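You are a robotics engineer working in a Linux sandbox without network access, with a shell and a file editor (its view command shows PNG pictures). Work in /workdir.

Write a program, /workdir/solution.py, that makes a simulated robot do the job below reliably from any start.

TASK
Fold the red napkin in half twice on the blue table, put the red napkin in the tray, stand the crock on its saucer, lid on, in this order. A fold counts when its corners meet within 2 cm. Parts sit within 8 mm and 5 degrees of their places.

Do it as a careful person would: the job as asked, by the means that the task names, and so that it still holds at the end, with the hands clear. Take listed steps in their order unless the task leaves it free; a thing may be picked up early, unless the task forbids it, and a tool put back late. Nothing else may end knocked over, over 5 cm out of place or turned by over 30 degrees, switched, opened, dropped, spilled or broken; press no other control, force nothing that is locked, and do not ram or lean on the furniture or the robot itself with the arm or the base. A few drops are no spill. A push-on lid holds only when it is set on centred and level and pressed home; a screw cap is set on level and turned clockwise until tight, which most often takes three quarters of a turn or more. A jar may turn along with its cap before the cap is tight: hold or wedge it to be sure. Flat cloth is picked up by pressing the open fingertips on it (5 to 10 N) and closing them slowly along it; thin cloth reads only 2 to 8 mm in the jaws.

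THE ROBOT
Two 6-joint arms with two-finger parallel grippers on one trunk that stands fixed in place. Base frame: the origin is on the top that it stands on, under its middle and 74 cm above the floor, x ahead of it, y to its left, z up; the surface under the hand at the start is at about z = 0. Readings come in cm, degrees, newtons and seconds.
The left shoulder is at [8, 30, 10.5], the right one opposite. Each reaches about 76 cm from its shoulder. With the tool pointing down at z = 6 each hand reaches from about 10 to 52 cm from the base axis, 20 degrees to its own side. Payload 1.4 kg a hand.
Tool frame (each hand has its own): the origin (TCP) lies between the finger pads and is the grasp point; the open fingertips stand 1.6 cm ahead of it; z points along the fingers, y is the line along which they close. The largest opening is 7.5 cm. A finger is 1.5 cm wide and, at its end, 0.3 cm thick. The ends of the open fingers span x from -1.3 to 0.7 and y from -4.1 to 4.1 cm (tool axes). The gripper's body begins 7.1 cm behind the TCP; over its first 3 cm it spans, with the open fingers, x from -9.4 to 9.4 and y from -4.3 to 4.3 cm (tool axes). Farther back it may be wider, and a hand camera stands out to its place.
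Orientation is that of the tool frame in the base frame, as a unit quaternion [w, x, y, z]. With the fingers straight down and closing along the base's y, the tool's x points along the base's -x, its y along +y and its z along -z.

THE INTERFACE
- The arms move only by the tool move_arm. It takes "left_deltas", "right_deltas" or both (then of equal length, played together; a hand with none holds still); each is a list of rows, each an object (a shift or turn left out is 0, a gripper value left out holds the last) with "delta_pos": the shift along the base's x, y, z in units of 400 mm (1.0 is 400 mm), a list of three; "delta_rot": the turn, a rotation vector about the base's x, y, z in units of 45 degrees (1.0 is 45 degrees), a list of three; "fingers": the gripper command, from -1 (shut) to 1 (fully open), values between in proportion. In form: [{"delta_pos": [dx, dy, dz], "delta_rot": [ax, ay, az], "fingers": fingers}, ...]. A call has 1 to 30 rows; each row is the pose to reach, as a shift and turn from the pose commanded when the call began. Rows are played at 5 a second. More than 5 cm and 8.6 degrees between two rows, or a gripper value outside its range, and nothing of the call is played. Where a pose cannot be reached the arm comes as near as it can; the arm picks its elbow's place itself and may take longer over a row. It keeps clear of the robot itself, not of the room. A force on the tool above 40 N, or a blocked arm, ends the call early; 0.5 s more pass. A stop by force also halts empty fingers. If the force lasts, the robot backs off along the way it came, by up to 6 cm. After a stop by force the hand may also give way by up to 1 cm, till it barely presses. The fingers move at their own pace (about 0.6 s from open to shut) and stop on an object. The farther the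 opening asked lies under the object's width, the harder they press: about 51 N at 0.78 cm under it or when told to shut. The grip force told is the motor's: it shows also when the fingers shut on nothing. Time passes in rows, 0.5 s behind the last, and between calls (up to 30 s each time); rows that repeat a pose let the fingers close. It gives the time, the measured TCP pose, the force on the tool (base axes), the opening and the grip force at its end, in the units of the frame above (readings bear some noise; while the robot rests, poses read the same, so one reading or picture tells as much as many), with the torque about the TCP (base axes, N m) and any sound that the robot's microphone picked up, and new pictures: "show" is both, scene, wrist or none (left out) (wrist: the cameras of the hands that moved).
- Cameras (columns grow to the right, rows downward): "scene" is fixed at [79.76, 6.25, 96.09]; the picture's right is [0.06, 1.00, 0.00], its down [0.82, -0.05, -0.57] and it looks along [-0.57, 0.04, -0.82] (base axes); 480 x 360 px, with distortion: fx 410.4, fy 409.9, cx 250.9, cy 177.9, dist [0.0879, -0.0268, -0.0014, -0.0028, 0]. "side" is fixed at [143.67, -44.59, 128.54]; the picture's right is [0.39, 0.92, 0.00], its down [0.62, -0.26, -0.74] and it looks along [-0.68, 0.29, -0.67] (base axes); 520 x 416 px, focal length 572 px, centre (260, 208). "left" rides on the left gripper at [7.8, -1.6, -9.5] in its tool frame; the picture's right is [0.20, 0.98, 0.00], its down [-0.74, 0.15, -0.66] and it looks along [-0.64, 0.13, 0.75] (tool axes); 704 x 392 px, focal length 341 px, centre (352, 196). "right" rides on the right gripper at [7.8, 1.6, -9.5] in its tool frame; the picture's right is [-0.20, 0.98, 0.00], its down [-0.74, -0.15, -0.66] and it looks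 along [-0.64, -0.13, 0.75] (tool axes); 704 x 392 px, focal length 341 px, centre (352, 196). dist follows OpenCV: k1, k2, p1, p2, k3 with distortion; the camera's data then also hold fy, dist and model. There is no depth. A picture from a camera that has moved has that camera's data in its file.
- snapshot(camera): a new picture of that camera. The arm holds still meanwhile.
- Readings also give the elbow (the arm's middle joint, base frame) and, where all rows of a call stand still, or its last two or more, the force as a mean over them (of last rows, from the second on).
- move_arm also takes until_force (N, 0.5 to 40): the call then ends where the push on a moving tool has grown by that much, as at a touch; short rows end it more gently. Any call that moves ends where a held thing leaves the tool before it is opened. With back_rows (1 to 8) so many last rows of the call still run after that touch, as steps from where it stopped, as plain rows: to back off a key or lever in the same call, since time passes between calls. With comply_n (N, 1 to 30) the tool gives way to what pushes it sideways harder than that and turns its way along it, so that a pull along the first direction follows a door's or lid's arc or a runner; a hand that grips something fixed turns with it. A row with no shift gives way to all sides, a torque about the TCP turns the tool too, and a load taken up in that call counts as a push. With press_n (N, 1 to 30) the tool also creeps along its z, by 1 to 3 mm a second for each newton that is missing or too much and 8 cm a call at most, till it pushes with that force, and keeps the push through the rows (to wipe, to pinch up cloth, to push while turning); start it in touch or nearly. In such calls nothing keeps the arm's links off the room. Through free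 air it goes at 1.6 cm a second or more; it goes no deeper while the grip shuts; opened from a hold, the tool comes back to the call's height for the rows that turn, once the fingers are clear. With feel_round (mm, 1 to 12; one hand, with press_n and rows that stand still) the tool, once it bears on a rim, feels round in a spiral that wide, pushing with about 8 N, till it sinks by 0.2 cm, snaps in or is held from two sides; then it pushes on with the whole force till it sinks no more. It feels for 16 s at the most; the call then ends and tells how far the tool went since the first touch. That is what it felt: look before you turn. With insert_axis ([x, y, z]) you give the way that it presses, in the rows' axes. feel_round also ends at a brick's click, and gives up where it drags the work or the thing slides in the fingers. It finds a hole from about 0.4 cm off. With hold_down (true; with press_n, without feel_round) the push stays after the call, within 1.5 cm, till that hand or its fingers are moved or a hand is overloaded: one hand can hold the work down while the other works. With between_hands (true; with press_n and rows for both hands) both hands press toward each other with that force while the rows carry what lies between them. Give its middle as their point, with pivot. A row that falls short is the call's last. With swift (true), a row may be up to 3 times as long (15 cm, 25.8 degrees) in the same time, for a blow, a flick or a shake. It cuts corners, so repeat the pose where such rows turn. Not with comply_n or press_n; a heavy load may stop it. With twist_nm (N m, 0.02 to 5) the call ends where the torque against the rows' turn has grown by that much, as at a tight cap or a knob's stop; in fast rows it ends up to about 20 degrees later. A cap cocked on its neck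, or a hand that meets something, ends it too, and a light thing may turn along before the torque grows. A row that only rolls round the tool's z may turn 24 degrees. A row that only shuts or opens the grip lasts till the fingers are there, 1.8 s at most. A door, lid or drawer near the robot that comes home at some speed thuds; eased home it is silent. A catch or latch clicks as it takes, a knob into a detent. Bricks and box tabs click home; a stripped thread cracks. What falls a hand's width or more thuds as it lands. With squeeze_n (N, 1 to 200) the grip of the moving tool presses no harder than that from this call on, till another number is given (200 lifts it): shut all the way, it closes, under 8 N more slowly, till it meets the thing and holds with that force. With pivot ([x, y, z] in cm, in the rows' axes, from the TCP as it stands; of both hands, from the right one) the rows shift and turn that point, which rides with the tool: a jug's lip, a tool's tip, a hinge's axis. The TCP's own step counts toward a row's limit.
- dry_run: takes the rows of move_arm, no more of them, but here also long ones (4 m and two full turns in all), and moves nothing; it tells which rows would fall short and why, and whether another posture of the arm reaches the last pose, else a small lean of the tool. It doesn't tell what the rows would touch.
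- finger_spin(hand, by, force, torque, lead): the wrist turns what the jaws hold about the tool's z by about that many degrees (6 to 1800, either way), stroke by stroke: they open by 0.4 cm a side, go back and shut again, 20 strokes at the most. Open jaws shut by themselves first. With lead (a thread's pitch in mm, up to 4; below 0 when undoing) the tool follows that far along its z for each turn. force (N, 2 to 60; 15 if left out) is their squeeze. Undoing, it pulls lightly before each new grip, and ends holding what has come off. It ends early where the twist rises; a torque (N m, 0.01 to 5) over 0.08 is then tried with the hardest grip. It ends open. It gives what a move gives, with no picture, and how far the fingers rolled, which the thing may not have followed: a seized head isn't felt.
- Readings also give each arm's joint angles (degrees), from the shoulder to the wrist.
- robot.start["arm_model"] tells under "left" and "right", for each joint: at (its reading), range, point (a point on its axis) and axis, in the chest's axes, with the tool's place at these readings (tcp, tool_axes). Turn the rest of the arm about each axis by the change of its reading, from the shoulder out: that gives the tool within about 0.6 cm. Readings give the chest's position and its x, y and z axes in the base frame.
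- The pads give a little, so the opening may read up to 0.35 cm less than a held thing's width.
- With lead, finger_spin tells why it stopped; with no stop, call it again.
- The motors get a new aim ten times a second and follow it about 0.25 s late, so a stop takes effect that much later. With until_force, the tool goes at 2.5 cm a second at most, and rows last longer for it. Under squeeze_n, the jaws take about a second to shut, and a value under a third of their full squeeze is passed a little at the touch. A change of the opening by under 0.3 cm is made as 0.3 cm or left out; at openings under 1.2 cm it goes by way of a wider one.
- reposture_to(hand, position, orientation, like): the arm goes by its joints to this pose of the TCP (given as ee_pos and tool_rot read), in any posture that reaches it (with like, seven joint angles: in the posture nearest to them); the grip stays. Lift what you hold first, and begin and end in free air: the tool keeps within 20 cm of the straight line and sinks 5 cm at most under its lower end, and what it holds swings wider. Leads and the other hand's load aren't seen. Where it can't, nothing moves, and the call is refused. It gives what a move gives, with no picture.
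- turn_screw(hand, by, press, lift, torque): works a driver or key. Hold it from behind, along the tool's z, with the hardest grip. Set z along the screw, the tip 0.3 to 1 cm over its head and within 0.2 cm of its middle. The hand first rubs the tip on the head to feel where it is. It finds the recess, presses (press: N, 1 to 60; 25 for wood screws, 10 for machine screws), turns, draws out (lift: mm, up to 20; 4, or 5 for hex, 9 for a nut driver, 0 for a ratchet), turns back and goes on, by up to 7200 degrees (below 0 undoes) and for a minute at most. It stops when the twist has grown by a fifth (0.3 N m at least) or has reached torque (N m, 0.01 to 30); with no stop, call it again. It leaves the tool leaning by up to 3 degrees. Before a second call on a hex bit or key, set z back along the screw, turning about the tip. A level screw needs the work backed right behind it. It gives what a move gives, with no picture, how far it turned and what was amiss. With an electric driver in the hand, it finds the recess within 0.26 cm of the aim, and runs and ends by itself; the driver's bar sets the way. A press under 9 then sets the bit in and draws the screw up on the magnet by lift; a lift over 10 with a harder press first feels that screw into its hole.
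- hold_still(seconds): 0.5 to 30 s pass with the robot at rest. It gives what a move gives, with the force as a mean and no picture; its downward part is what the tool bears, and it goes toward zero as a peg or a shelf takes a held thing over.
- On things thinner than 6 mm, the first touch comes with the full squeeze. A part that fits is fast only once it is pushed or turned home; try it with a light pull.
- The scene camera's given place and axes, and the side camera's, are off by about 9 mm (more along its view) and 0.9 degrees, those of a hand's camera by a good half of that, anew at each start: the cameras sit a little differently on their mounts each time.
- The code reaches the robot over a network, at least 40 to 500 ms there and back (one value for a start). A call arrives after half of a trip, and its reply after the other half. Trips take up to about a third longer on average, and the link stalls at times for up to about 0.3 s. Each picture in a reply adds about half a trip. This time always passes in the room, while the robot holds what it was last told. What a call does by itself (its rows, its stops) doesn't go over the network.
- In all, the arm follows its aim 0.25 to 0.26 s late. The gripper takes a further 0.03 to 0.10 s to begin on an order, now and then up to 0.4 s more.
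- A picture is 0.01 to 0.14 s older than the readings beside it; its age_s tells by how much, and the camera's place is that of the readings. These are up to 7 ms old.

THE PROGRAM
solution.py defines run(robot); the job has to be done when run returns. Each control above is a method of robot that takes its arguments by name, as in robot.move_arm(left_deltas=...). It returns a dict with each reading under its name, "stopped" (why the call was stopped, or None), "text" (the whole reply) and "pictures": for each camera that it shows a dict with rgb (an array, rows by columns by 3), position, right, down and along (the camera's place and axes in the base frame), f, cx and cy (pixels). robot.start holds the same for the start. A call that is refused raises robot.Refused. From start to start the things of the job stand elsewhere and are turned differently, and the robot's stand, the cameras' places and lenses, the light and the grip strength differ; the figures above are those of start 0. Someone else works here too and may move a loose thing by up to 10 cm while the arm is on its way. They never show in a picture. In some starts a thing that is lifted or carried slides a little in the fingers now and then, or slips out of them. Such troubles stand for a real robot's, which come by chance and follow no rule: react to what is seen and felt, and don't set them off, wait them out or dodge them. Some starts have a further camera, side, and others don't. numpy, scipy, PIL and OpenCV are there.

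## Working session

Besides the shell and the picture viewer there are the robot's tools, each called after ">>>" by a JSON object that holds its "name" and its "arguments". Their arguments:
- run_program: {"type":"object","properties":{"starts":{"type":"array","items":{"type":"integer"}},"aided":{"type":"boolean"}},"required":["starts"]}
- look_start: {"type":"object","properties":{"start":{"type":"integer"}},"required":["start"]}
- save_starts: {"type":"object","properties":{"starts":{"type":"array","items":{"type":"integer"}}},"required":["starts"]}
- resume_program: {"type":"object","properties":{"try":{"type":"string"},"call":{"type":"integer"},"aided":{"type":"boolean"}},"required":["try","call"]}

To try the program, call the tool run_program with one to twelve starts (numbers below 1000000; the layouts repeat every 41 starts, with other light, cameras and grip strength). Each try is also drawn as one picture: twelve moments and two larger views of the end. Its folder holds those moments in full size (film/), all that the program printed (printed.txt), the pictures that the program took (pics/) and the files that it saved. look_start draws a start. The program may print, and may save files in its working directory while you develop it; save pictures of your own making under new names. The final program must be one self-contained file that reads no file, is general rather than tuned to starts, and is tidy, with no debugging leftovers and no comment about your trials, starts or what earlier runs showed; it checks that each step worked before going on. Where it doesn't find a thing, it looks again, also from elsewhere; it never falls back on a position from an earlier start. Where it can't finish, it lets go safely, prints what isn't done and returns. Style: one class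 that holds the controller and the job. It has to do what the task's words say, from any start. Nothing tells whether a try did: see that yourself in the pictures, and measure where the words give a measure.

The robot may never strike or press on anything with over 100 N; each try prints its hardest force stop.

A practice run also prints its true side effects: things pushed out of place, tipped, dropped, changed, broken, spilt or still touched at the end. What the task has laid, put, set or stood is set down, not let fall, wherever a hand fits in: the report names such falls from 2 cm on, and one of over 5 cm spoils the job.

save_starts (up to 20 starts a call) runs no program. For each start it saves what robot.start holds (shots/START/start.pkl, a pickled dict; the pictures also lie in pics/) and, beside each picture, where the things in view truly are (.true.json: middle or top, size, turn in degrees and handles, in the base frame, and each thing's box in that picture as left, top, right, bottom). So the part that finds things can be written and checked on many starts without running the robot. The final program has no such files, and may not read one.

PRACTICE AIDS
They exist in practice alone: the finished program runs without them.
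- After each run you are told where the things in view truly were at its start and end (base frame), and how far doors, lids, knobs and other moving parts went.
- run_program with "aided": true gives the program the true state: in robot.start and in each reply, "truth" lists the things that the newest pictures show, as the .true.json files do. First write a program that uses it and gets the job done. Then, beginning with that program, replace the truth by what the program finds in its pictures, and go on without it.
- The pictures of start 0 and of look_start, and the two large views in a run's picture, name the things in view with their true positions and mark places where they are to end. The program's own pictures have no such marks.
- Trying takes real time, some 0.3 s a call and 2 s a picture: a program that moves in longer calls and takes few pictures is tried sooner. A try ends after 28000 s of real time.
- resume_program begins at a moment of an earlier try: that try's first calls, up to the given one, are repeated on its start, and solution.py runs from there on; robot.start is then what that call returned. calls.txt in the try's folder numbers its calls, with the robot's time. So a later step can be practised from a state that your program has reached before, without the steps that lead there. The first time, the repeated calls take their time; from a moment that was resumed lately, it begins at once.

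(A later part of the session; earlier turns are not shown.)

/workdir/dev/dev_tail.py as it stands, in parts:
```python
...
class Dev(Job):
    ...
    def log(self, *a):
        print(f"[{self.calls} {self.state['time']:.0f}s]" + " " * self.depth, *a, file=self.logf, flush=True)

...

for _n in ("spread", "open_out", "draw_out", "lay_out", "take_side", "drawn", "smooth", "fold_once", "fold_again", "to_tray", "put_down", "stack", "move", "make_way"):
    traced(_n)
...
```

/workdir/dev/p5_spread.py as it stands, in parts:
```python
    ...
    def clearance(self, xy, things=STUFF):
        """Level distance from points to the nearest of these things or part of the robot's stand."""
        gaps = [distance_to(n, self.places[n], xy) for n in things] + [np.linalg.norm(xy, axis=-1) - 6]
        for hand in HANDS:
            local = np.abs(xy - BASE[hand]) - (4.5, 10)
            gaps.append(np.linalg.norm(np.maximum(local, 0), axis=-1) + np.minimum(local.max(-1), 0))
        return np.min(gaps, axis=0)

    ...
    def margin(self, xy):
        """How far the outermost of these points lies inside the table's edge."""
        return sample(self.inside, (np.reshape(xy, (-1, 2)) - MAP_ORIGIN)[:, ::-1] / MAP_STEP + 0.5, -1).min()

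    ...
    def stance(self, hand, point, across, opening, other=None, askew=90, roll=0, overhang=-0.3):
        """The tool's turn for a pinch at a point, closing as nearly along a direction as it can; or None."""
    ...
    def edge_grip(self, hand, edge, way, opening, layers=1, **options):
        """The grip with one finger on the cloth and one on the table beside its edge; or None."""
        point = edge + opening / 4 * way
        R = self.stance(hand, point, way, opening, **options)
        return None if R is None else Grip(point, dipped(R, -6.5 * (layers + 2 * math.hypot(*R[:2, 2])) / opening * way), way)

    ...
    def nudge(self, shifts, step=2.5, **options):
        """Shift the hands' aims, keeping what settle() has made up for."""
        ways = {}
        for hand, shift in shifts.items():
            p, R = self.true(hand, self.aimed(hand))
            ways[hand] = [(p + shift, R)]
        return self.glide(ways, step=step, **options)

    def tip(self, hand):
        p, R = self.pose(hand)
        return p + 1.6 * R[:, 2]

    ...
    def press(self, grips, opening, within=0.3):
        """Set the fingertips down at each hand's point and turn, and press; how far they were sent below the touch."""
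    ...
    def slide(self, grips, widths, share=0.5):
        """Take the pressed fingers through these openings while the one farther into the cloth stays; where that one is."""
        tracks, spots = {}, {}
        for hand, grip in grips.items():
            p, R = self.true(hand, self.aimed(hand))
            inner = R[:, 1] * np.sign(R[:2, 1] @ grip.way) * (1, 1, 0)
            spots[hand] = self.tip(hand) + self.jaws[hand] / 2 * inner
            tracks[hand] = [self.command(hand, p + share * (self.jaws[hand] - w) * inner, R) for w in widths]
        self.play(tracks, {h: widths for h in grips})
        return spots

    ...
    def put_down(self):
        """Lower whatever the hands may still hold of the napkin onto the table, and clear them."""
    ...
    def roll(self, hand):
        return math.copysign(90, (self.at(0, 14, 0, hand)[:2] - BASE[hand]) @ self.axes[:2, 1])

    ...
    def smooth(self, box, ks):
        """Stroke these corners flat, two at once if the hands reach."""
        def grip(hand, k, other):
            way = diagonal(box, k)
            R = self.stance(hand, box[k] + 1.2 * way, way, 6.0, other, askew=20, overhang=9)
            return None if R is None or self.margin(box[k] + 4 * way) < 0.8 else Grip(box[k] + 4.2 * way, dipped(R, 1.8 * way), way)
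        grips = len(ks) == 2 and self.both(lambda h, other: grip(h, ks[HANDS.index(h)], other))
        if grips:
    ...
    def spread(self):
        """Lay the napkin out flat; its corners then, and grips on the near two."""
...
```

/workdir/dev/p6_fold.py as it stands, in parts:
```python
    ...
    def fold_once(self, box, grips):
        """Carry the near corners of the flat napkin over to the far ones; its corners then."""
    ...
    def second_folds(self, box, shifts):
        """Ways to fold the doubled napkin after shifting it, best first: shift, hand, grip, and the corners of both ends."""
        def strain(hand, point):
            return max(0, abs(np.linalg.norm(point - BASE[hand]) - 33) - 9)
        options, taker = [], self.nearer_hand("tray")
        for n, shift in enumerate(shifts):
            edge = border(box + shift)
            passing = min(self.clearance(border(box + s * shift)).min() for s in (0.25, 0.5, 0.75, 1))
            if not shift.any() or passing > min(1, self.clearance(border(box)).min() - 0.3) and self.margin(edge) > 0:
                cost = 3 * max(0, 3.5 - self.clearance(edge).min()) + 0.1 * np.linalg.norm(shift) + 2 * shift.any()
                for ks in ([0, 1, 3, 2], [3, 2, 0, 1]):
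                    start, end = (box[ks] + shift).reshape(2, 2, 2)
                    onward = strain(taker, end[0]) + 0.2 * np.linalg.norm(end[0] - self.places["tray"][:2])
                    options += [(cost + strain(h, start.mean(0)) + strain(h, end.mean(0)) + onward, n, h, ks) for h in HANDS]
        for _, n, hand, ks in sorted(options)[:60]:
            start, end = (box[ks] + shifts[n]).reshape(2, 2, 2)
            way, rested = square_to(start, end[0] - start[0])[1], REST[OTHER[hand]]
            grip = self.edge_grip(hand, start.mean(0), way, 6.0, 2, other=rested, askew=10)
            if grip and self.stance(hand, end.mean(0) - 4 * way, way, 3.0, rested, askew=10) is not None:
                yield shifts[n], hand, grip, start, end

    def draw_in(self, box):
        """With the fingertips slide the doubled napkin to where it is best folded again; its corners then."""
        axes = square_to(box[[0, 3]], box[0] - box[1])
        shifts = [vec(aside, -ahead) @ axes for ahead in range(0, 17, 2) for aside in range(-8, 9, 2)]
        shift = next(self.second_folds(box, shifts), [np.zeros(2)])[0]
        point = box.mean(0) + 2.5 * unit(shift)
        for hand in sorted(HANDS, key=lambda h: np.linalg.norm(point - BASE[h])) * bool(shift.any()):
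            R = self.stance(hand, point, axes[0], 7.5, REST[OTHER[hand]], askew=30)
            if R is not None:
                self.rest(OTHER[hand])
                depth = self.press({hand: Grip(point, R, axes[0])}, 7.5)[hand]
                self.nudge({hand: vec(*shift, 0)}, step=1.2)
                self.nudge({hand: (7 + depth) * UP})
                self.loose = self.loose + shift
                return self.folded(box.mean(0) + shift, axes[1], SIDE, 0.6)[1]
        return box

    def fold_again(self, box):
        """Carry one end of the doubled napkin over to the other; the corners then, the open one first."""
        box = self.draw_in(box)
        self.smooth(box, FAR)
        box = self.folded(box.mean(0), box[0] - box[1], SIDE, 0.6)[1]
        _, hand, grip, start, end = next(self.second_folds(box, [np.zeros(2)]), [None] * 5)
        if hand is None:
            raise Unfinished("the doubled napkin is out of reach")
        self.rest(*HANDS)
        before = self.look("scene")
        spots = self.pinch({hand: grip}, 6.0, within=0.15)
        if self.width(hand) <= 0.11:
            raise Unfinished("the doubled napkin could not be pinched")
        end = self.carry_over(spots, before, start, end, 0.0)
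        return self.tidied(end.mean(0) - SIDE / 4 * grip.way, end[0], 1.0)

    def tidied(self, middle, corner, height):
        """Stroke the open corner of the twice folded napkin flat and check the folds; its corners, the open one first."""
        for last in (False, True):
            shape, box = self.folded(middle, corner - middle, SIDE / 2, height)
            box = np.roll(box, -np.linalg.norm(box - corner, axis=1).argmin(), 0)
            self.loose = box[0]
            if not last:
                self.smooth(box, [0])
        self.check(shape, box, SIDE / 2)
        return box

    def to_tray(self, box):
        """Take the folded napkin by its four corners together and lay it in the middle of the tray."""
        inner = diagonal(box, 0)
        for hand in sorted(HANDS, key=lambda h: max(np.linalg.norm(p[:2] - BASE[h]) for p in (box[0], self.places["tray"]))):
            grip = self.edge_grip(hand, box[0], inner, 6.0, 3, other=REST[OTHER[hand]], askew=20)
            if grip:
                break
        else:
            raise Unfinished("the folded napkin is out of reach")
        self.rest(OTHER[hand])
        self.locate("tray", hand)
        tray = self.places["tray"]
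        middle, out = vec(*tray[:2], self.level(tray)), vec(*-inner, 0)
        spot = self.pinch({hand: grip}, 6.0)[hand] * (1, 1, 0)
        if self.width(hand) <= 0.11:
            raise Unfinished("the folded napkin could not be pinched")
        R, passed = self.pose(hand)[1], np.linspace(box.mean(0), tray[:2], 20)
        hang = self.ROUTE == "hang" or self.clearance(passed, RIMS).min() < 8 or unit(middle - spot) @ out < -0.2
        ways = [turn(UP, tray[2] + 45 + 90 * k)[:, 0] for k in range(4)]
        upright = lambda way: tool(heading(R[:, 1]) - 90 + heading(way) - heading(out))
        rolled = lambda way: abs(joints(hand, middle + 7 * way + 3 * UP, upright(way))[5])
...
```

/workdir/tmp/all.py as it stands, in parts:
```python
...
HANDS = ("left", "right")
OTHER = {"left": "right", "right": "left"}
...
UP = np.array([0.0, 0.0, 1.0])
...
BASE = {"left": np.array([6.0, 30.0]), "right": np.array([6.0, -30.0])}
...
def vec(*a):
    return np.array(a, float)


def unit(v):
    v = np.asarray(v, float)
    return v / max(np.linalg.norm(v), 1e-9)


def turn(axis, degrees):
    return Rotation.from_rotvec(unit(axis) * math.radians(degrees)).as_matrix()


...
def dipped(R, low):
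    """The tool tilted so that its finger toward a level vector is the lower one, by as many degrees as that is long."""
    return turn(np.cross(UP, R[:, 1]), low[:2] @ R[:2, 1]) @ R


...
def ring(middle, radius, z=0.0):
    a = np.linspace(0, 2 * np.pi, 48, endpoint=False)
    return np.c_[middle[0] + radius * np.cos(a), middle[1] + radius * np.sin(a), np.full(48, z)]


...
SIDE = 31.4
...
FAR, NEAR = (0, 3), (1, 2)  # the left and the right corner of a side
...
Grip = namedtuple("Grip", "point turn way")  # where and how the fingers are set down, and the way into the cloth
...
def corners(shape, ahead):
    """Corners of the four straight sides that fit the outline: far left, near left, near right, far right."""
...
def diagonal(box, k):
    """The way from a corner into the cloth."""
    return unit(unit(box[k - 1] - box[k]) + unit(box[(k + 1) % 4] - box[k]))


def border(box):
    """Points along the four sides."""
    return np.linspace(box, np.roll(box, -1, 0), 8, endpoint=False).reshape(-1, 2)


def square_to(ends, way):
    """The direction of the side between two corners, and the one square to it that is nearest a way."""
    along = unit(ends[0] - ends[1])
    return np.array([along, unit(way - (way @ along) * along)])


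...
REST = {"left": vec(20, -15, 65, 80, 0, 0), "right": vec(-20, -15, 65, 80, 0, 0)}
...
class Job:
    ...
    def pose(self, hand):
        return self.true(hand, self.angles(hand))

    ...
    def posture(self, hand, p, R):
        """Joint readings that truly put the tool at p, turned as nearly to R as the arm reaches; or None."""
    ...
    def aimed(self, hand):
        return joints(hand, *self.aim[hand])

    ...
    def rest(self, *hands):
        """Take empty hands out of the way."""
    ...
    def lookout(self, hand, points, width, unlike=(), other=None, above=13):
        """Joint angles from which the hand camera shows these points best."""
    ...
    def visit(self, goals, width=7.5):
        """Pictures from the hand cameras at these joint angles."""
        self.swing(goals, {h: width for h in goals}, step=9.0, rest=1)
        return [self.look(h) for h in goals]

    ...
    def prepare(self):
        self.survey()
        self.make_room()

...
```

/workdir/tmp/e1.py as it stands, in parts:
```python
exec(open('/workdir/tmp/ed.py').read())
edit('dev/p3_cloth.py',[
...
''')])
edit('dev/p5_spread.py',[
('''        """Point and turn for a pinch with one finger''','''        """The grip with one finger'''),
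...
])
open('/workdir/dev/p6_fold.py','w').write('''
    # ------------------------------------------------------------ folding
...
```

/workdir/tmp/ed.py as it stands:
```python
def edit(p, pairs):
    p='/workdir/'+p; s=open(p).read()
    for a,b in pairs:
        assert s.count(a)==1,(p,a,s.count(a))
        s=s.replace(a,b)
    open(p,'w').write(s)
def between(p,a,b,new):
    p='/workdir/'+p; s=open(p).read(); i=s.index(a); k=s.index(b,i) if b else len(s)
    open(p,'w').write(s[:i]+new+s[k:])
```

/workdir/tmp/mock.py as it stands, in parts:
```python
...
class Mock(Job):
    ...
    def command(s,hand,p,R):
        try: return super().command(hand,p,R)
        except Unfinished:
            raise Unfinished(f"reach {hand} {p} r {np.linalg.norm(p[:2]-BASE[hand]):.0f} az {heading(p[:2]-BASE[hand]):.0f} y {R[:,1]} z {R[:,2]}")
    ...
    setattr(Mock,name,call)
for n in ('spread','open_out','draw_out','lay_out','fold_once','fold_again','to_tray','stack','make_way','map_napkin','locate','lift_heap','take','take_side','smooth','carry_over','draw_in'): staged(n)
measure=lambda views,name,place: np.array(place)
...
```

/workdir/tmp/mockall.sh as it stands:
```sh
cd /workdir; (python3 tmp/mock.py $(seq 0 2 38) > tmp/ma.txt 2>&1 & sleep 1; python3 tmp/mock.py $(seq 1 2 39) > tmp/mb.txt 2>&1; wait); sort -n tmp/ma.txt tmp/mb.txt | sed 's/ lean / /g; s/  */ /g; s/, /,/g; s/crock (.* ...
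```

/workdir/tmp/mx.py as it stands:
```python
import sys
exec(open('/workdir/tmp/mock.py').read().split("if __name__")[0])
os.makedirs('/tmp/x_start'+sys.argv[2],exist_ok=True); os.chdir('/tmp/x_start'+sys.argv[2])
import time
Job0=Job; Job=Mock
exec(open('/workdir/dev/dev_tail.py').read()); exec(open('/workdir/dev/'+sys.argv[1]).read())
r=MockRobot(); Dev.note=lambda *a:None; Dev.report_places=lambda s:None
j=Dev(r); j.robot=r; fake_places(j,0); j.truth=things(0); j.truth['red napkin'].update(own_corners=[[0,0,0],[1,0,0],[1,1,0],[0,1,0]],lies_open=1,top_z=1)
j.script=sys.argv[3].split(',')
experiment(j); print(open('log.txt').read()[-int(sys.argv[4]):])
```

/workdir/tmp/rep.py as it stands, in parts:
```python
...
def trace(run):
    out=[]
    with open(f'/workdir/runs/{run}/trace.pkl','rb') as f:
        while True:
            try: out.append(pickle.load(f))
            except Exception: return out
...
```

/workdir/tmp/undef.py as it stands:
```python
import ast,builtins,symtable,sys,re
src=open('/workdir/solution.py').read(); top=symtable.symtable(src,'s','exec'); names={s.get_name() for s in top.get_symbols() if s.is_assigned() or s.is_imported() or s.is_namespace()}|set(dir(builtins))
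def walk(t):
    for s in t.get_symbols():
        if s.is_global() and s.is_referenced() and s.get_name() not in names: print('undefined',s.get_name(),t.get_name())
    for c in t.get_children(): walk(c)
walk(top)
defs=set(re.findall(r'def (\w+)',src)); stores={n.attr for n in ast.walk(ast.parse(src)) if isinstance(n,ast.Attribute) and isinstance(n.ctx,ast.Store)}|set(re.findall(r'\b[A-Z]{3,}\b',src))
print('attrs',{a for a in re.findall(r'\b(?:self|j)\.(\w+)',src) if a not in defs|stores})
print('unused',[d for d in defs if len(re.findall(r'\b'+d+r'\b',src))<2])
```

```bash
cd /workdir; cat > tmp/e2.py <<'E'
exec(open('/workdir/tmp/ed.py').read())
edit('dev/p5_spread.py',[
('''            tracks[hand] = [self.command(hand, p + share * (self.jaws[hand] - w) * inner, R) for w in widths]
''','''            q, tracks[hand] = self.aimed(hand), []
            for width in widths:
                ahead = self.posture(hand, p + share * (self.jaws[hand] - width) * inner, R)
                q = q if ahead is None or np.abs(ahead - q).max() > 6.5 else ahead
                tracks[hand].append(q)
'''),
('''            way = diagonal(box, k)
            R = self.stance(hand, box[k] + 1.2 * way, way, 6.0, other, askew=20, overhang=9)
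            return None if R is None or self.margin(box[k] + 4 * way) < 0.8 else Grip(box[k] + 4.2 * way, dipped(R, 1.8 * way), way)
''','''            corner = box[k] + 0.7 * diagonal(box, k)
            for angle in (0, 20, -20, 40, -40):
                way = turn(UP, angle)[:2, :2] @ diagonal(box, k)
                R = self.stance(hand, corner + 0.5 * way, way, 6.0, other, askew=10, overhang=9)
                if R is not None and self.margin(corner + 3.3 * way) > 0.8:
                    return Grip(corner + 3.5 * way, dipped(R, 1.8 * way), way)
            return None
'''),
])
edit('dev/p6_fold.py',[
('passing > min(1, self.clearance(border(box)).min() - 0.3)','passing > min(0.5, self.clearance(border(box)).min() - 1)'),
('''                    onward = strain(taker, end[0]) + 0.2 * np.linalg.norm(end[0] - self.places["tray"][:2])
''','''                    cramped = max(0, 3 - min(self.clearance(end[0]), self.margin(end[0])))
                    onward = strain(taker, end[0]) + 0.2 * np.linalg.norm(end[0] - self.places["tray"][:2]) + 3 * cramped
'''),
('''        inner = diagonal(box, 0)
        for hand in sorted(HANDS, key=lambda h: max(np.linalg.norm(p[:2] - BASE[h]) for p in (box[0], self.places["tray"]))):
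            grip = self.edge_grip(hand, box[0], inner, 6.0, 3, other=REST[OTHER[hand]], askew=20)
            if grip:
                break
        else:
''','''        hand = min(HANDS, key=lambda h: max(np.linalg.norm(p[:2] - BASE[h]) for p in (box[0], self.places["tray"])))
        for _ in range(3):
            grip = self.edge_grip(hand, box[0], diagonal(box, 0), 6.0, 3, other=REST[OTHER[hand]], askew=20)
            if grip:
                break
            shift = self.shove(box, 5 * unit(self.middle[:2] - box[0]))
            box = self.quartered(box.mean(0) + shift, box[0] + shift, 1.0)[1]
        else:
'''),
('vec(*-inner, 0)','vec(*-grip.way, 0)'),
])
between('dev/p6_fold.py','    def draw_in(self','        self.smooth(box, FAR)','''    def shove(self, box, shift):
        """Slide the folded napkin over the table with the fingertips; by how much."""
        point, across = box.mean(0) + 2.5 * unit(shift), unit(box[0] - box[3])
        for hand in sorted(HANDS, key=lambda h: np.linalg.norm(point - BASE[h])):
            R = self.stance(hand, point, across, 7.5, REST[OTHER[hand]], askew=30)
            if R is not None:
                self.rest(OTHER[hand])
                depth = self.press({hand: Grip(point, R, across)}, 7.5)[hand]
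                self.nudge({hand: vec(*shift, 0)}, step=1.2)
                self.nudge({hand: (7 + depth) * UP})
                self.loose = self.loose + shift
                return shift
        return 0 * shift

    def fold_again(self, box):
        """Carry one end of the doubled napkin over to the other; the corners then, the open one first."""
        axes = square_to(box[[0, 3]], box[0] - box[1])
        shifts = [vec(aside, -ahead) @ axes for ahead in range(0, 17, 2) for aside in range(-8, 9, 2)]
        shift = next(self.second_folds(box, shifts), [np.zeros(2)])[0]
        if shift.any():
            box = self.folded(box.mean(0) + self.shove(box, shift), axes[1], SIDE, 0.6)[1]
''')
between('dev/p6_fold.py','    def tidied(self','    def to_tray(self','''    def quartered(self, middle, corner, height):
        """The outline and the corners of the twice folded napkin, the open one first."""
        shape, box = self.folded(middle, corner - middle, SIDE / 2, height)
        box = np.roll(box, -np.linalg.norm(box - corner, axis=1).argmin(), 0)
        self.loose = box[0]
        return shape, box

    def tidied(self, middle, corner, height):
        """Stroke the open corner of the twice folded napkin flat and check the folds; its corners."""
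        self.smooth(self.quartered(middle, corner, height)[1], [0])
        shape, box = self.quartered(middle, corner, height)
        self.check(shape, box, SIDE / 2)
        return box

''')
edit('tmp/mock.py',[("'carry_over','draw_in'): staged","'carry_over','shove'): staged")])
edit('dev/dev_tail.py',[('"move", "make_way"):','"move", "make_way", "shove", "park"):')])
E
python3 tmp/e2.py; cat > dev/x12.py <<'E'


def own(j):
    return np.array(j.truth["red napkin"]["own_corners"])


def meet(j):
    C = own(j)
    D = np.linalg.norm(C[:, None] - C[None], axis=2)
    return round(float(min(max(D[0, 1], D[2, 3]), max(D[1, 2], D[3, 0]))), 1), round(float(D.max()), 1)


def experiment(j):
    k = int(os.getcwd().split("start")[-1]) // 41
    mapper, over, release, folded, pinch = j.map_napkin, j.carry_over, j.release, j.folded, j.pinch

    def ev(tag, **kw):
        pickle.dump(("ev", j.calls, tag, dict(kw, C=own(j), t=j.state["time"])), j.trace)
        j.trace.flush()

    def closeups(points):
        for p in points:
            used = []
            hand = min(HANDS, key=lambda h: np.linalg.norm(p - BASE[h]))
            for _ in range(2):
                used.append(j.lookout(hand, ring(p, 4, 0.6), 0.0, used))
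                j.visit({hand: used[-1]}, 0.0)
        ev("close", points=points)

    def check(shape, box, length):
        if length < 20:
            closeups(box[:1])
        try:
            Job.check(j, shape, box, length)
            j.log("NEAT yes", meet(j))
        except Unfinished:
            j.log("NEAT no", meet(j))

    def spy_map(*a, **kw):
        if j.state["time"] > LIMIT + 170 * j.folding:
            raise TimeoutError()
        return mapper(*a, **kw)

    def spy_over(spots, before, starts, ends, short):
        ev("over", spots=spots, starts=starts, ends=ends, short=short, w={h: j.width(h) for h in spots}, variant=(j.OPENING, j.HEIGHT), before=before["call"])
        now = over(spots, before, starts, ends, short)
        ev("now", now=now)
        return now

    def spy_release(hands):
        ev("release", tips={h: j.tip(h) for h in hands}, z={h: j.pose(h)[1][:, 2] for h in hands})
        release(hands)

    def spy_folded(*a):
        r = folded(*a)
        ev("lies", box=r[1], length=a[2])
        j.log("LIES", meet(j))
        return r
    j.check, j.map_napkin, j.carry_over, j.release, j.folded, j.folding = check, spy_map, spy_over, spy_release, spy_folded, False
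    j.prepare()
    while j.state["time"] < LIMIT:
        try:
            j.folding = False
            j.OPENING, j.HEIGHT, j.ROUTE = (4.0, 5.2)[k % 2], (2.3, 3.2)[k // 2 % 2], (None, "hang")[k % 3 == 0]
            box, grips = j.spread()
            j.folding = True
            j.log("variant", j.OPENING, j.HEIGHT, j.ROUTE)
            k += 7
            ev("flat", box=box)
            box = j.fold_once(box, grips)
            j.log("FOLD1", meet(j))
            if meet(j)[0] > 6:
                continue
            j.HEIGHT += 0.3
            box = j.fold_again(box)
            j.log("FOLD2", meet(j))
            if meet(j)[1] > 7:
                continue
            ev("tray", route=j.ROUTE)
            box = j.to_tray(box)
            j.log("TRAY", meet(j), j.truth["red napkin"]["centre"], j.truth["tray"]["centre"])
        except TimeoutError:
            break
        except Exception as e:
            j.log(repr(e) if isinstance(e, Unfinished) else traceback.format_exc()[-500:])
            j.put_down()
    j.put_down()


LIMIT = 560
E
dev/build.sh && python3 tmp/undef.py; python3 tmp/mock.py 7 12 14 18 19 25 | sed 's/ lean / /g; s/  */ /g; s/, /,/g; s/crock (.*;//' | cut -c1-300; python3 tmp/mx.py x12.py 41 heap,drag,tri,near,near,messy,flat,half,half,half,half,half,half,half,heap,drag,tri,near,near,messy,flat,half,half,half,half,half,half,half 2500 | cut -c1-140 | grep -v "nap "
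```

```text
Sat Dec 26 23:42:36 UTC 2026
attrs set()
unused ['__init__']
7 [38. 16.5] 0 l room 0.9 t 349 cpu 5 spread2 [1,1]; carry_2 [18,33]; shift [-10.0,-0.0] l [36.0,1.0] [36.0,32.0]; carry_1 [30]; to_tra1 [10]; 
12 [37.5 12. ] 0 l room 0.1 t 354 cpu 4 spread2 [1,1]; carry_2 [17,28]; shift [-16.0,-0.0] l [29.0,-4.0] [29.0,28.0]; smooth NOGRIP; smooth NOSTROKE 1; carry_1 [30]; to_tra1 [14]; 
14 [32.5 21.5] 0 l room 3.8 t 382 cpu 7 lid (left,-1,0,0,0); spread2 [5,1]; carry_2 [15,33]; shift [-6.0,8.0] l [34.0,14.0] [34.0,45.0]; carry_1 [30]; to_tra1 [14]; 
18 [ 35.5 -18.5] 0 r room 0.6 t 354 cpu 5 spread2 [1,1]; spread NOGRIP; carry_2 [33,18]; shift [-14.0,-0.0] r [29.0,-34.0] [29.0,-3.0]; carry_1 [28]; to_tra1 [30]; 
19 [30.5 16. ] 0 l room 0.8 t 349 cpu 7 lay_out self left; open_out self left; spread2 [0,3]; spread NOGRIP; carry_2 [21,25]; shift [-12.0,-0.0] l [26.0,0.0] [26.0,32.0]; carry_1 [30]; to_tra1 [20]; 
25 [29. 7.5] 0 l room 2.7 t 349 cpu 5 open_out self left; spread2 [0,15]; carry_2 [23,22]; shift [-6.0,6.0] l [31.0,-2.0] [31.0,29.0]; carry_1 [30]; to_tra1 [20]; 
Still running in the background as job /tmp/bash_jobs.1000/5c7fb7989043 (pid 8996).
```

```bash
kill -- -$(cat /tmp/bash_jobs.1000/5c7fb7989043/pid) 2>/dev/null; sleep 1; ps aux | grep python | head; head -c 3000 /tmp/x_start41/log.txt; ls -la /tmp/x_start41; cd /workdir; ls dev tmp | head -100; wc -l dev/*.py
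```

```text
agent     9012 99.8  0.0      0     0 ?        Z    23:43   9:32 [python3.13] <defunct>
agent     9039  0.0  0.0   4320  2668 ?        S    23:52   0:00 grep python
[-1 0s] zone [37.5 11.5  0. ] 0.0 left ()
[-1 0s] > spread
[-1 0s]  map area 206 box [[39.0, 21.6], [28.0, 9.7], [36.0, -1.8], [48.2, 7.1]] sides [16.27 14.05 15.16 17.21] blunt [4.5  1.43 2.74 2.61] ragged 2.36
[-1 0s]     nap  [[0, 0, 0], [1, 0, 0], [1, 1, 0], [0, 1, 0]] 1 1 sides 1.0 1.0 | 1.0 1.0 diag 1.4 1.4
[-1 0s]  > draw_out shape206
[-1 0s]   pinch left [45.1, 11.1] at [43.27 10.6  -2.04] op 4.0 y [1.0, 0.3, -0.0] z [-0.0, -0.0, -1.0] w 0.2 corner 2 at 42.4
[-1 0s]   map area 218 box [[33.6, 31.9], [18.1, 24.2], [38.6, 1.1], [46.7, 5.2]] sides [17.33 30.9   9.07 29.82] blunt [ 0.45 13.63  0.38  5.72] ragged 6.73
[-1 0s]      nap  [[0, 0, 0], [1, 0, 0], [1, 1, 0], [0, 1, 0]] 1 1 sides 1.0 1.0 | 1.0 1.0 diag 1.4 1.4
[-1 0s]   pinch right [38.4, 2.5] at [37.98  4.43 -2.05] op 4.0 y [-0.1, 1.0, 0.0] z [0.1, 0.0, -1.0] w 0.2 corner 2 at 37.2
[-1 0s]  > open_out
[-1 0s]   > lay_out
[-1 0s]   let_go {'left': '[24.0, 29.6, 3.5]'}
[-1 0s]      nap held [[0, 0, 0], [1, 0, 0], [1, 1, 0], [0, 1, 0]] 1 1 sides 1.0 1.0 | 1.0 1.0 diag 1.4 1.4
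[-1 0s]   map area 388 box [[44.5, 29.9], [24.4, 29.9], [24.4, -6.9], [44.5, -6.9]] sides [20.12 36.75 20.13 36.75] blunt [13.22  0.4   0.4  13.22] ragged 9.00
[-1 0s]      nap  [[0, 0, 0], [1, 0, 0], [1, 1, 0], [0, 1, 0]] 1 1 sides 1.0 1.0 | 1.0 1.0 diag 1.4 1.4
[-1 0s]   pinch left [44.5, 11.5] at [42.58 11.48 -2.03] op 4.0 y [1.0, -0.0, -0.0] z [-0.0, 0.0, -1.0] w 0.2 corner 2 at 42.0
[-1 0s]   > lay_out
[-1 0s]   let_go {'left': '[24.0, 26.1, 1.5]'}
[-1 0s]      nap held [[0, 0, 0], [1, 0, 0], [1, 1, 0], [0, 1, 0]] 1 1 sides 1.0 1.0 | 1.0 1.0 diag 1.4 1.4
[-1 0s]   map area 758 box [[48.6, 27.1], [24.4, 27.1], [24.4, -4.1], [48.6, -4.1]] sides [24.25 31.25 24.25 31.25] blunt [0.18 0.18 0.18 0.18] ragged 0.12
[-1 0s]      nap  [[0, 0, 0], [1, 0, 0], [1, 1, 0], [0, 1, 0]] 1 1 sides 1.0 1.0 | 1.0 1.0 diag 1.4 1.4
[-1 0s]   let_go {'right': '[24.0, -3.1, 1.5]'}
[-1 0s]      nap held [[0, 0, 0], [1, 0, 0], [1, 1, 0], [0, 1, 0]] 1 1 sides 1.0 1.0 | 1.0 1.0 diag 1.4 1.4
[-1 0s]  map area 758 box [[48.6, 27.1], [24.4, 27.1], [24.4, -4.1], [48.6, -4.1]] sides [24.25 31.25 24.25 31.25] blunt [0.18 0.18 0.18 0.18] ragged 0.12
[-1 0s]     nap  [[0, 0, 0], [1, 0, 0], [1, 1, 0], [0, 1, 0]] 1 1 sides 1.0 1.0 | 1.0 1.0 diag 1.4 1.4
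[-1 0s]  > take_side {r:([47.6, -3.1] [-0.7, 0.7]) l:([47.6, 26.1] [-0.7, -0.7])}
[-1 0s]   pinch right [47.6, -3.1] at [45.53 -1.53 -2.05] op 5.2 y [-0.7, 0.7, 0.0] z [0.2, 0.2, -1.0] w 0.2 corner 1 at 43.9
[-1 0s]   pinch left [47.6, 26.1] at [45.81 24.26 -2.  ] op 5.2 y [0.7, 0.7, -0.0] z [-0.0, -0.0, -1.0] w 0.2 corner 2 at 49.6
[-1 0s]  < take_side {r:[45.5, -1.5, -2.1] l:[45.8, 24.3, -2.0]}
[-1 0s]  > lay_out
[-1 0s]  let_go {'left': '[24.0, 26.1, 1.5]', 'right': '[24.0, -3.1, 1.5]'}
[-1 0s]     nap held [[0, 0, 0], [1, 0, 0], [1, 1, 0], [0, 1, 0]] 1 1 sides 1.0 1.0 | 1.0 1.0 diag 1.4 1.4
[-1 0s]  map area 883 box [[50.6, 27.1], [22.4, 27.1], [22.4, -4.1], [50.6, -4.1]] sides [28.25 31.25 28.total 8676
drwxr-xr-x 2 agent agent    4096 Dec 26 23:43 .
drwxrwxrwt 6 root  root     4096 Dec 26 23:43 ..
-rw-r--r-- 1 agent agent 4460701 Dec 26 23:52 log.txt
-rw-r--r-- 1 agent agent 4410748 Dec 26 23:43 trace.pkl
dev:
a_core.py
b_exp.py
build.sh
dev_tail.py
main.py
p1_geom.py
p2_vision.py
p3_cloth.py
p4_base.py
p5_spread.py
p6_fold.py
p7_crock.py
p8_job.py
res.py
x1.py
x10.py
x11.py
x12.py
x2.py
x3.py
x4.py
x5.py
x6.py
x7.py
x8.py
x9.py
xh.py

tmp:
all.py
cal.pkl
cal1.py
cal2.py
cal3.pkl
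cal3.py
cal4.py
cal5.py
cal6.py
col.py
crk.py
crk2.py
crop.py
e1.py
e2.py
e3.py
e4.py
e5.py
ear.py
ed.py
f1.py
fing.py
flat.py
geo.py
hold.py
inset.py
lay.py
lib.py
m.png
ma.txt
maps.py
mb.txt
mkres.py
mock.py
mockall.sh
mont.py
mv.py
mx.py
ov.py
ov0.png
ov1.png
ov2.png
ov2.py
ov3.png
pic.py
pin.py
pin.txt
pin2.py
pin3.py
pin4.py
reach.py
rep.py
slide.py
sync.py
t.py
top.py
trk.py
undef.py
w0.txt
w1.txt
wt.py
zone.py
    93 dev/a_core.py
    93 dev/b_exp.py
   175 dev/dev_tail.py
     4 dev/main.py
   132 dev/p1_geom.py
   239 dev/p2_vision.py
   139 dev/p3_cloth.py
   398 dev/p4_base.py
   448 dev/p5_spread.py
   178 dev/p6_fold.py
   155 dev/p7_crock.py
    36 dev/p8_job.py
     2 dev/res.py
    26 dev/x1.py
    88 dev/x10.py
    92 dev/x11.py
    90 dev/x12.py
    47 dev/x2.py
    35 dev/x3.py
     4 dev/x4.py
    89 dev/x5.py
   100 dev/x6.py
    51 dev/x7.py
    34 dev/x8.py
    76 dev/x9.py
    16 dev/xh.py
  2840 total
```

```bash
cd /workdir/dev; cat x12.py; cat dev_tail.py; cat build.sh; cat xh.py; cat res.py
```

```text
def own(j):
    return np.array(j.truth["red napkin"]["own_corners"])


def meet(j):
    C = own(j)
    D = np.linalg.norm(C[:, None] - C[None], axis=2)
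    return round(float(min(max(D[0, 1], D[2, 3]), max(D[1, 2], D[3, 0]))), 1), round(float(D.max()), 1)


def experiment(j):
    k = int(os.getcwd().split("start")[-1]) // 41
    mapper, over, release, folded, pinch = j.map_napkin, j.carry_over, j.release, j.folded, j.pinch

    def ev(tag, **kw):
        pickle.dump(("ev", j.calls, tag, dict(kw, C=own(j), t=j.state["time"])), j.trace)
        j.trace.flush()

    def closeups(points):
        for p in points:
            used = []
            hand = min(HANDS, key=lambda h: np.linalg.norm(p - BASE[h]))
            for _ in range(2):
                used.append(j.lookout(hand, ring(p, 4, 0.6), 0.0, used))
                j.visit({hand: used[-1]}, 0.0)
        ev("close", points=points)

    def check(shape, box, length):
        if length < 20:
            closeups(box[:1])
        try:
            Job.check(j, shape, box, length)
            j.log("NEAT yes", meet(j))
        except Unfinished:
            j.log("NEAT no", meet(j))

    def spy_map(*a, **kw):
        if j.state["time"] > LIMIT + 170 * j.folding:
            raise TimeoutError()
        return mapper(*a, **kw)

    def spy_over(spots, before, starts, ends, short):
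        ev("over", spots=spots, starts=starts, ends=ends, short=short, w={h: j.width(h) for h in spots}, variant=(j.OPENING, j.HEIGHT), before=before["call"])
        now = over(spots, before, starts, ends, short)
        ev("now", now=now)
        return now

    def spy_release(hands):
        ev("release", tips={h: j.tip(h) for h in hands}, z={h: j.pose(h)[1][:, 2] for h in hands})
        release(hands)

    def spy_folded(*a):
        r = folded(*a)
        ev("lies", box=r[1], length=a[2])
        j.log("LIES", meet(j))
        return r
    j.check, j.map_napkin, j.carry_over, j.release, j.folded, j.folding = check, spy_map, spy_over, spy_release, spy_folded, False
    j.prepare()
    while j.state["time"] < LIMIT:
        try:
            j.folding = False
            j.OPENING, j.HEIGHT, j.ROUTE = (4.0, 5.2)[k % 2], (2.3, 3.2)[k // 2 % 2], (None, "hang")[k % 3 == 0]
            box, grips = j.spread()
            j.folding = True
            j.log("variant", j.OPENING, j.HEIGHT, j.ROUTE)
            k += 7
            ev("flat", box=box)
            box = j.fold_once(box, grips)
            j.log("FOLD1", meet(j))
            if meet(j)[0] > 6:
                continue
            j.HEIGHT += 0.3
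            box = j.fold_again(box)
            j.log("FOLD2", meet(j))
            if meet(j)[1] > 7:
                continue
            ev("tray", route=j.ROUTE)
            box = j.to_tray(box)
            j.log("TRAY", meet(j), j.truth["red napkin"]["centre"], j.truth["tray"]["centre"])
        except TimeoutError:
            break
        except Exception as e:
            j.log(repr(e) if isinstance(e, Unfinished) else traceback.format_exc()[-500:])
            j.put_down()
    j.put_down()


LIMIT = 560


import pickle, time, traceback, os
np.set_printoptions(precision=2, suppress=True, linewidth=200)
NAMES = {"saucer": "saucer", "lid": "crock lid", "crock": "soup crock", "tray": "tray", "napkin": "red napkin"}


class Spy:
    """Passes calls on to the robot and notes what comes back."""
    def __init__(self, robot, job):
        self._r, self._j, self.start, self.Refused = robot, job, robot.start, robot.Refused

    def __getattr__(self, name):
        def call(**kw):
            r = getattr(self._r, name)(**kw)
            self._j.note(name, kw, r)
            return r
        return call


def brief(x):
    if isinstance(x, np.ndarray):
        return str(np.round(x, 1).tolist()) if x.size < 10 else "..."
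    if isinstance(x, dict) and "rgb" in x:
        return "view"
    if isinstance(x, dict):
        return "{" + " ".join(f"{k[0]}:{brief(v)}" for k, v in x.items()) + "}"
    if isinstance(x, Shape):
        return f"shape{x.area:.0f}"
    if isinstance(x, (tuple, list)):
        return "(" + " ".join(brief(v) for v in x if not (isinstance(v, np.ndarray) and v.shape == (3, 3))) + ")"
    if isinstance(x, float):
        return f"{x:.2f}"
    return "" if callable(x) else str(x)


class Dev(Job):
    def __init__(self, robot):
        self.truth, self.calls, self.shots, self.t0, self.depth = {}, 0, 0, time.time(), 0
        self.logf = open("log.txt", "w")
        self.trace = open("trace.pkl", "wb")
        super().__init__(Spy(robot, self))
        self.calls = -1
        self.note("start", {}, robot.start)

    def note(self, name, kw, r):
        self.calls += 1
        for t in r.get("truth") or []:
            old = self.truth.get(t["name"])
            if old and t["name"] in ("saucer", "crock lid", "soup crock", "tray") and np.linalg.norm(np.subtract(old["centre"], t["centre"])) > 0.25:
                self.log("   moved", t["name"], old["centre"], t["centre"], "tilt", t["tilt"])
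            self.truth[t["name"]] = t
        if name not in ("snapshot", "start"):
            extra = [l[:220] for l in r["text"].split("\n") if not l.startswith(("left_", "right_", "time", "chest", "left joints", "right joints", "stops so far"))]
            if extra:
                self.log("   !", name, extra)
            if "left_ee_pos" in r:
                pickle.dump(("move", self.calls, {h: self.aimed(h) for h in HANDS}, {k: v for k, v in r.items() if k not in ("pictures", "text")}), self.trace)

    def log(self, *a):
        print(f"[{self.calls} {self.state['time']:.0f}s]" + " " * self.depth, *a, file=self.logf, flush=True)

    def view(self, name, picture):
        v = super().view(name, picture)
        pickle.dump(("view", self.calls, name, {k: x for k, x in picture.items() if k != "rgb"}, {k: x for k, x in self.state.items() if k not in ("pictures", "text")},
                     {k: x.copy() for k, x in self.errors.items()}, {k: None if x is None else np.array(x) for k, x in self.places.items()}, dict(self.truth)), self.trace)
        self.trace.flush()
        v["call"] = self.calls
        return v

    def say(self, h, tag=""):
        p, R = self.pose(h)
        self.log(tag, h, p, "lag", self.reading(h)[0] - self.aim[h][0], "F", self.state.get(h + "_mean force", self.state[h + "_force"]), "w", self.width(h))

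    def nap(self, tag=""):
        t = self.truth.get("red napkin")
        if t:
            C = np.array(t["own_corners"])
            d = lambda a, b: round(float(np.linalg.norm(C[a] - C[b])), 1)
            self.log("   nap", tag, t["own_corners"], t["lies_open"], t["top_z"], "sides", d(0, 1), d(2, 3), "|", d(1, 2), d(3, 0), "diag", d(0, 2), d(1, 3))
            return C

    def report_places(self):
        self.log("errors", self.errors["left"], self.errors["right"])
        if self.truth:
            self.log("place err", *[f"{n} {self.places[n][:2] - self.truth[NAMES[n]]['centre'][:2]}" for n in STUFF], "yaw", self.places["tray"][2])

    def survey(self):
        super().survey()
        self.report_places()

    def plan_zone(self):
        r = super().plan_zone()
        self.log("zone", self.middle, heading(self.axes[:, 0]), self.near, r)
        pickle.dump(("zone", self.calls, dict(middle=self.middle, axes=self.axes, near=self.near, far=self.far, inside=self.inside)), self.trace)
        return r

    def map_napkin(self, hands, guess, matters=None, **kw):
        shape = super().map_napkin(hands, guess, matters, **kw)
        box = corners(shape, self.axes[:, 0])
        self.log(f"map area {shape.area:.0f}", "box", brief(box), "sides", sides(box), "blunt", blunt(shape, box), f"ragged {ragged(shape.rim, box):.2f}")
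        self.nap()
        pickle.dump(("shape", self.calls, tuple(shape), self.truth.get("red napkin")), self.trace)
        return shape

    def pinch(self, grips, opening, *a, **kw):
        spots = super().pinch(grips, opening, *a, **kw)
        for h in grips:
            R = grips[h][1]
            self.log("pinch", h, brief(grips[h][0]), "at", spots[h], "op", opening, "y", brief(R[:, 1]), "z", brief(R[:, 2]), "w", self.width(h), offs(self, h))
        return spots

    def let_go(self, hands, *a):
        self.log("let_go", {h: brief(self.tip(h)) for h in hands}); self.nap("held")
        return super().let_go(hands, *a)

    def locate(self, name, hand):
        view = super().locate(name, hand); p = self.places[name]
        t = self.truth.get(NAMES[name])
        self.log("locate", name, hand, p, *(["err", p[:2] - t["centre"][:2], "foot", t["foot_top_z"], "tilt", t["tilt"]] if t else []))
        return view

    def watch(self, *a):
        moved = super().watch(*a)
        if moved:
            self.log("WATCH", {n: self.places[n] for n in moved})
        return moved

    def set_down(self, name, hand, *a):
        self.look(hand)
        super().set_down(name, hand, *a)
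        self.say(hand, "down")
        t = self.truth.get(NAMES[name])
        if t:
            self.log("down", t["centre"], t["foot_top_z"], t["tilt"])


def traced(name):
    inner = getattr(Dev, name)

    def call(self, *a, **kw):
        self.log(">", name, *map(brief, a))
        self.depth += 1
        try:
            r = inner(self, *a, **kw)
        except Unfinished as e:
            self.log("X", name, e)
            raise
        finally:
            self.depth -= 1
        if r is not None:
            self.log("<", name, brief(r))
        return r
    setattr(Dev, name, call)


for _n in ("spread", "open_out", "draw_out", "lay_out", "take_side", "drawn", "smooth", "fold_once", "fold_again", "to_tray", "put_down", "stack", "move", "make_way", "shove", "park"):
    traced(_n)


def offs(j, h):
    if "red napkin" not in j.truth:
        return ""
    d = np.linalg.norm(np.array(j.truth["red napkin"]["own_corners"]) - j.tip(h), axis=1)
    return f"corner {d.argmin()} at {d.min():.1f}"


def run(robot):
    job = Dev(robot)
    try:
        experiment(job)
    except Exception:
        job.log(traceback.format_exc())
        print("EXC")
    job.log("real", round(time.time() - job.t0))
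#!/bin/bash
# build.sh [experiment file]: without an argument the final program
cd /workdir/dev
if [ -z "$1" ]; then cat p[0-9]*.py main.py > ../solution.py; else cat p[0-9]*.py dev_tail.py res.py xh.py "$1" > ../solution.py; fi
python3 -m py_compile ../solution.py && date


def resume(j):
    import base64, zlib
    key = min(RESUME, key=lambda k: abs(k[0] - j.state["time"]) + abs(k[1] - j.state["left_ee_pos"][0]))
    d = RESUME[key]
    j.errors = {k: np.array(v) for k, v in d["errors"].items()}
    j.places = {k: None if v is None else np.array(v) for k, v in d["places"].items()}
    j.aim = {h: forward(h, np.array(q)) for h, q in d["aim"].items()}
    j.jaws = {h: 0.0 if j.width(h) < 1.2 else j.width(h) for h in HANDS}
    for k, v in d["zone"].items():
        setattr(j, k, np.array(v) if isinstance(v, list) else v)
    if d["top"]:
        j.top = np.frombuffer(zlib.decompress(base64.b64decode(d["top"])), np.uint8).reshape(MAP_SHAPE).copy()
    j.log("resume", d["name"], d["k"])
    return d["k"]

RESUME = {(164.7, 37): {'k': 0, 'name': '011_start5:83', 'errors': {'left': [0.26359920613387017, 0.12389602200524794, -0.07597174916499062, 1.7703116483713075, -1.2589181745555016, 3.418995254363062, 0.12812927668662907, -0.3726197579260886, -0.11985952864484176, 0.15728156049957473, -0.2938841364731504, -0.07116662699690429, 0.011390043584946705, -0.04725723662263151, -0.10996684385907], 'right': [-0.05644386351635135, 0.11550056630886887, 0.007503199322912042, -2.4408038069472133, 0.3611328685965292, 0.08417642288880314, -0.19010460974207447, 0.26626154783597894, -0.4368616212353699, -0.0489822544832176, -0.44274329147935226, -0.14010593978127228, -0.05895336502539891, 0.04366291002310825, 0.0913414551139426], 'scene': [0.8536310143714996, 0.036031425410029704, 1.1531952863418722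, -0.22035233393881423, -0.2849929704104522, 0.3110069368825807], 'side': [-0.2610602929415819, 0.034514832113366124, -0.25503809672549377, -0.3050523024610762, 0.14462520100102674, -0.29275396613136573]}, 'places': {'tray': [37.67853638519068, 49.92763750326848, 0.19097296490395915, 0.5129870477262444], 'saucer': [46.33503105485983, -22.475772313839528], 'lid': [15.310991012955592, -9.524562997471916], 'crock': [24.909948156120176, -24.237024020625544], 'napkin': [23.044224285709706, 15.132470166865032]}, 'aim': {'left': [-36.38878309017193, 0.7980592978695478, 105.63904821075813, 66.60079800736915, 27.065052038150384, 84.49630280674252], 'right': [61.31047660743283, -26.120977801873547, 81.12298498219499, 66.47019520457894, -28.86289988980314, -105.70152949869359]}, 'zone': {'middle': [38.5, 10.5, 0.0], 'axes': [[1.0, 0.0, 0.0], [0.0, 1.0, 0.0], [0.0, 0.0, 1.0]], 'near': 'left', 'far': 'right'}, 'top': None}, (159.0, 32): {'k': 1, 'name': '011_start5:80', 'errors': {'left': [0.26359920613387017, 0.12389602200524794, -0.07597174916499062, 1.7703116483713075, -1.2589181745555016, 3.418995254363062, 0.12812927668662907, -0.3726197579260886, -0.11985952864484176, 0.15728156049957473, -0.2938841364731504, -0.07116662699690429, 0.011390043584946705, -0.04725723662263151, -0.10996684385907], 'right': [-0.05644386351635135, 0.11550056630886887, 0.007503199322912042, -2.4408038069472133, 0.3611328685965292, 0.08417642288880314, -0.19010460974207447, 0.26626154783597894, -0.4368616212353699, -0.0489822544832176, -0.44274329147935226, -0.14010593978127228, -0.05895336502539891, 0.04366291002310825, 0.0913414551139426], 'scene': [0.8536310143714996, 0.036031425410029704, 1.1531952863418722, -0.22035233393881423, -0.2849929704104522, 0.3110069368825807], 'side': [-0.2610602929415819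, 0.034514832113366124, -0.25503809672549377, -0.3050523024610762, 0.14462520100102674, -0.29275396613136573]}, 'places': {'tray': [37.67853638519068, 49.92763750326848, 0.19097296490395915, 0.5129870477262444], 'saucer': [46.33503105485983, -22.475772313839528], 'lid': [15.310991012955592, -9.524562997471916], 'crock': [24.909948156120176, -24.237024020625544], 'napkin': [23.044224285709706, 15.132470166865032]}, 'aim': {'left': [-17.125517050536555, -7.556636427720075, 76.9492740226881, 66.71969065974375, -35.98171734792658, -63.13092511969278], 'right': [61.31047660743283, -26.120977801873547, 81.12298498219499, 66.47019520457894, -28.86289988980314, -105.70152949869359]}, 'zone': {'middle': [38.5, 10.5, 0.0], 'axes': [[1.0, 0.0, 0.0], [0.0, 1.0, 0.0], [0.0, 0.0, 1.0]], 'near': 'left', 'far': 'right'}, 'top': None}}
```

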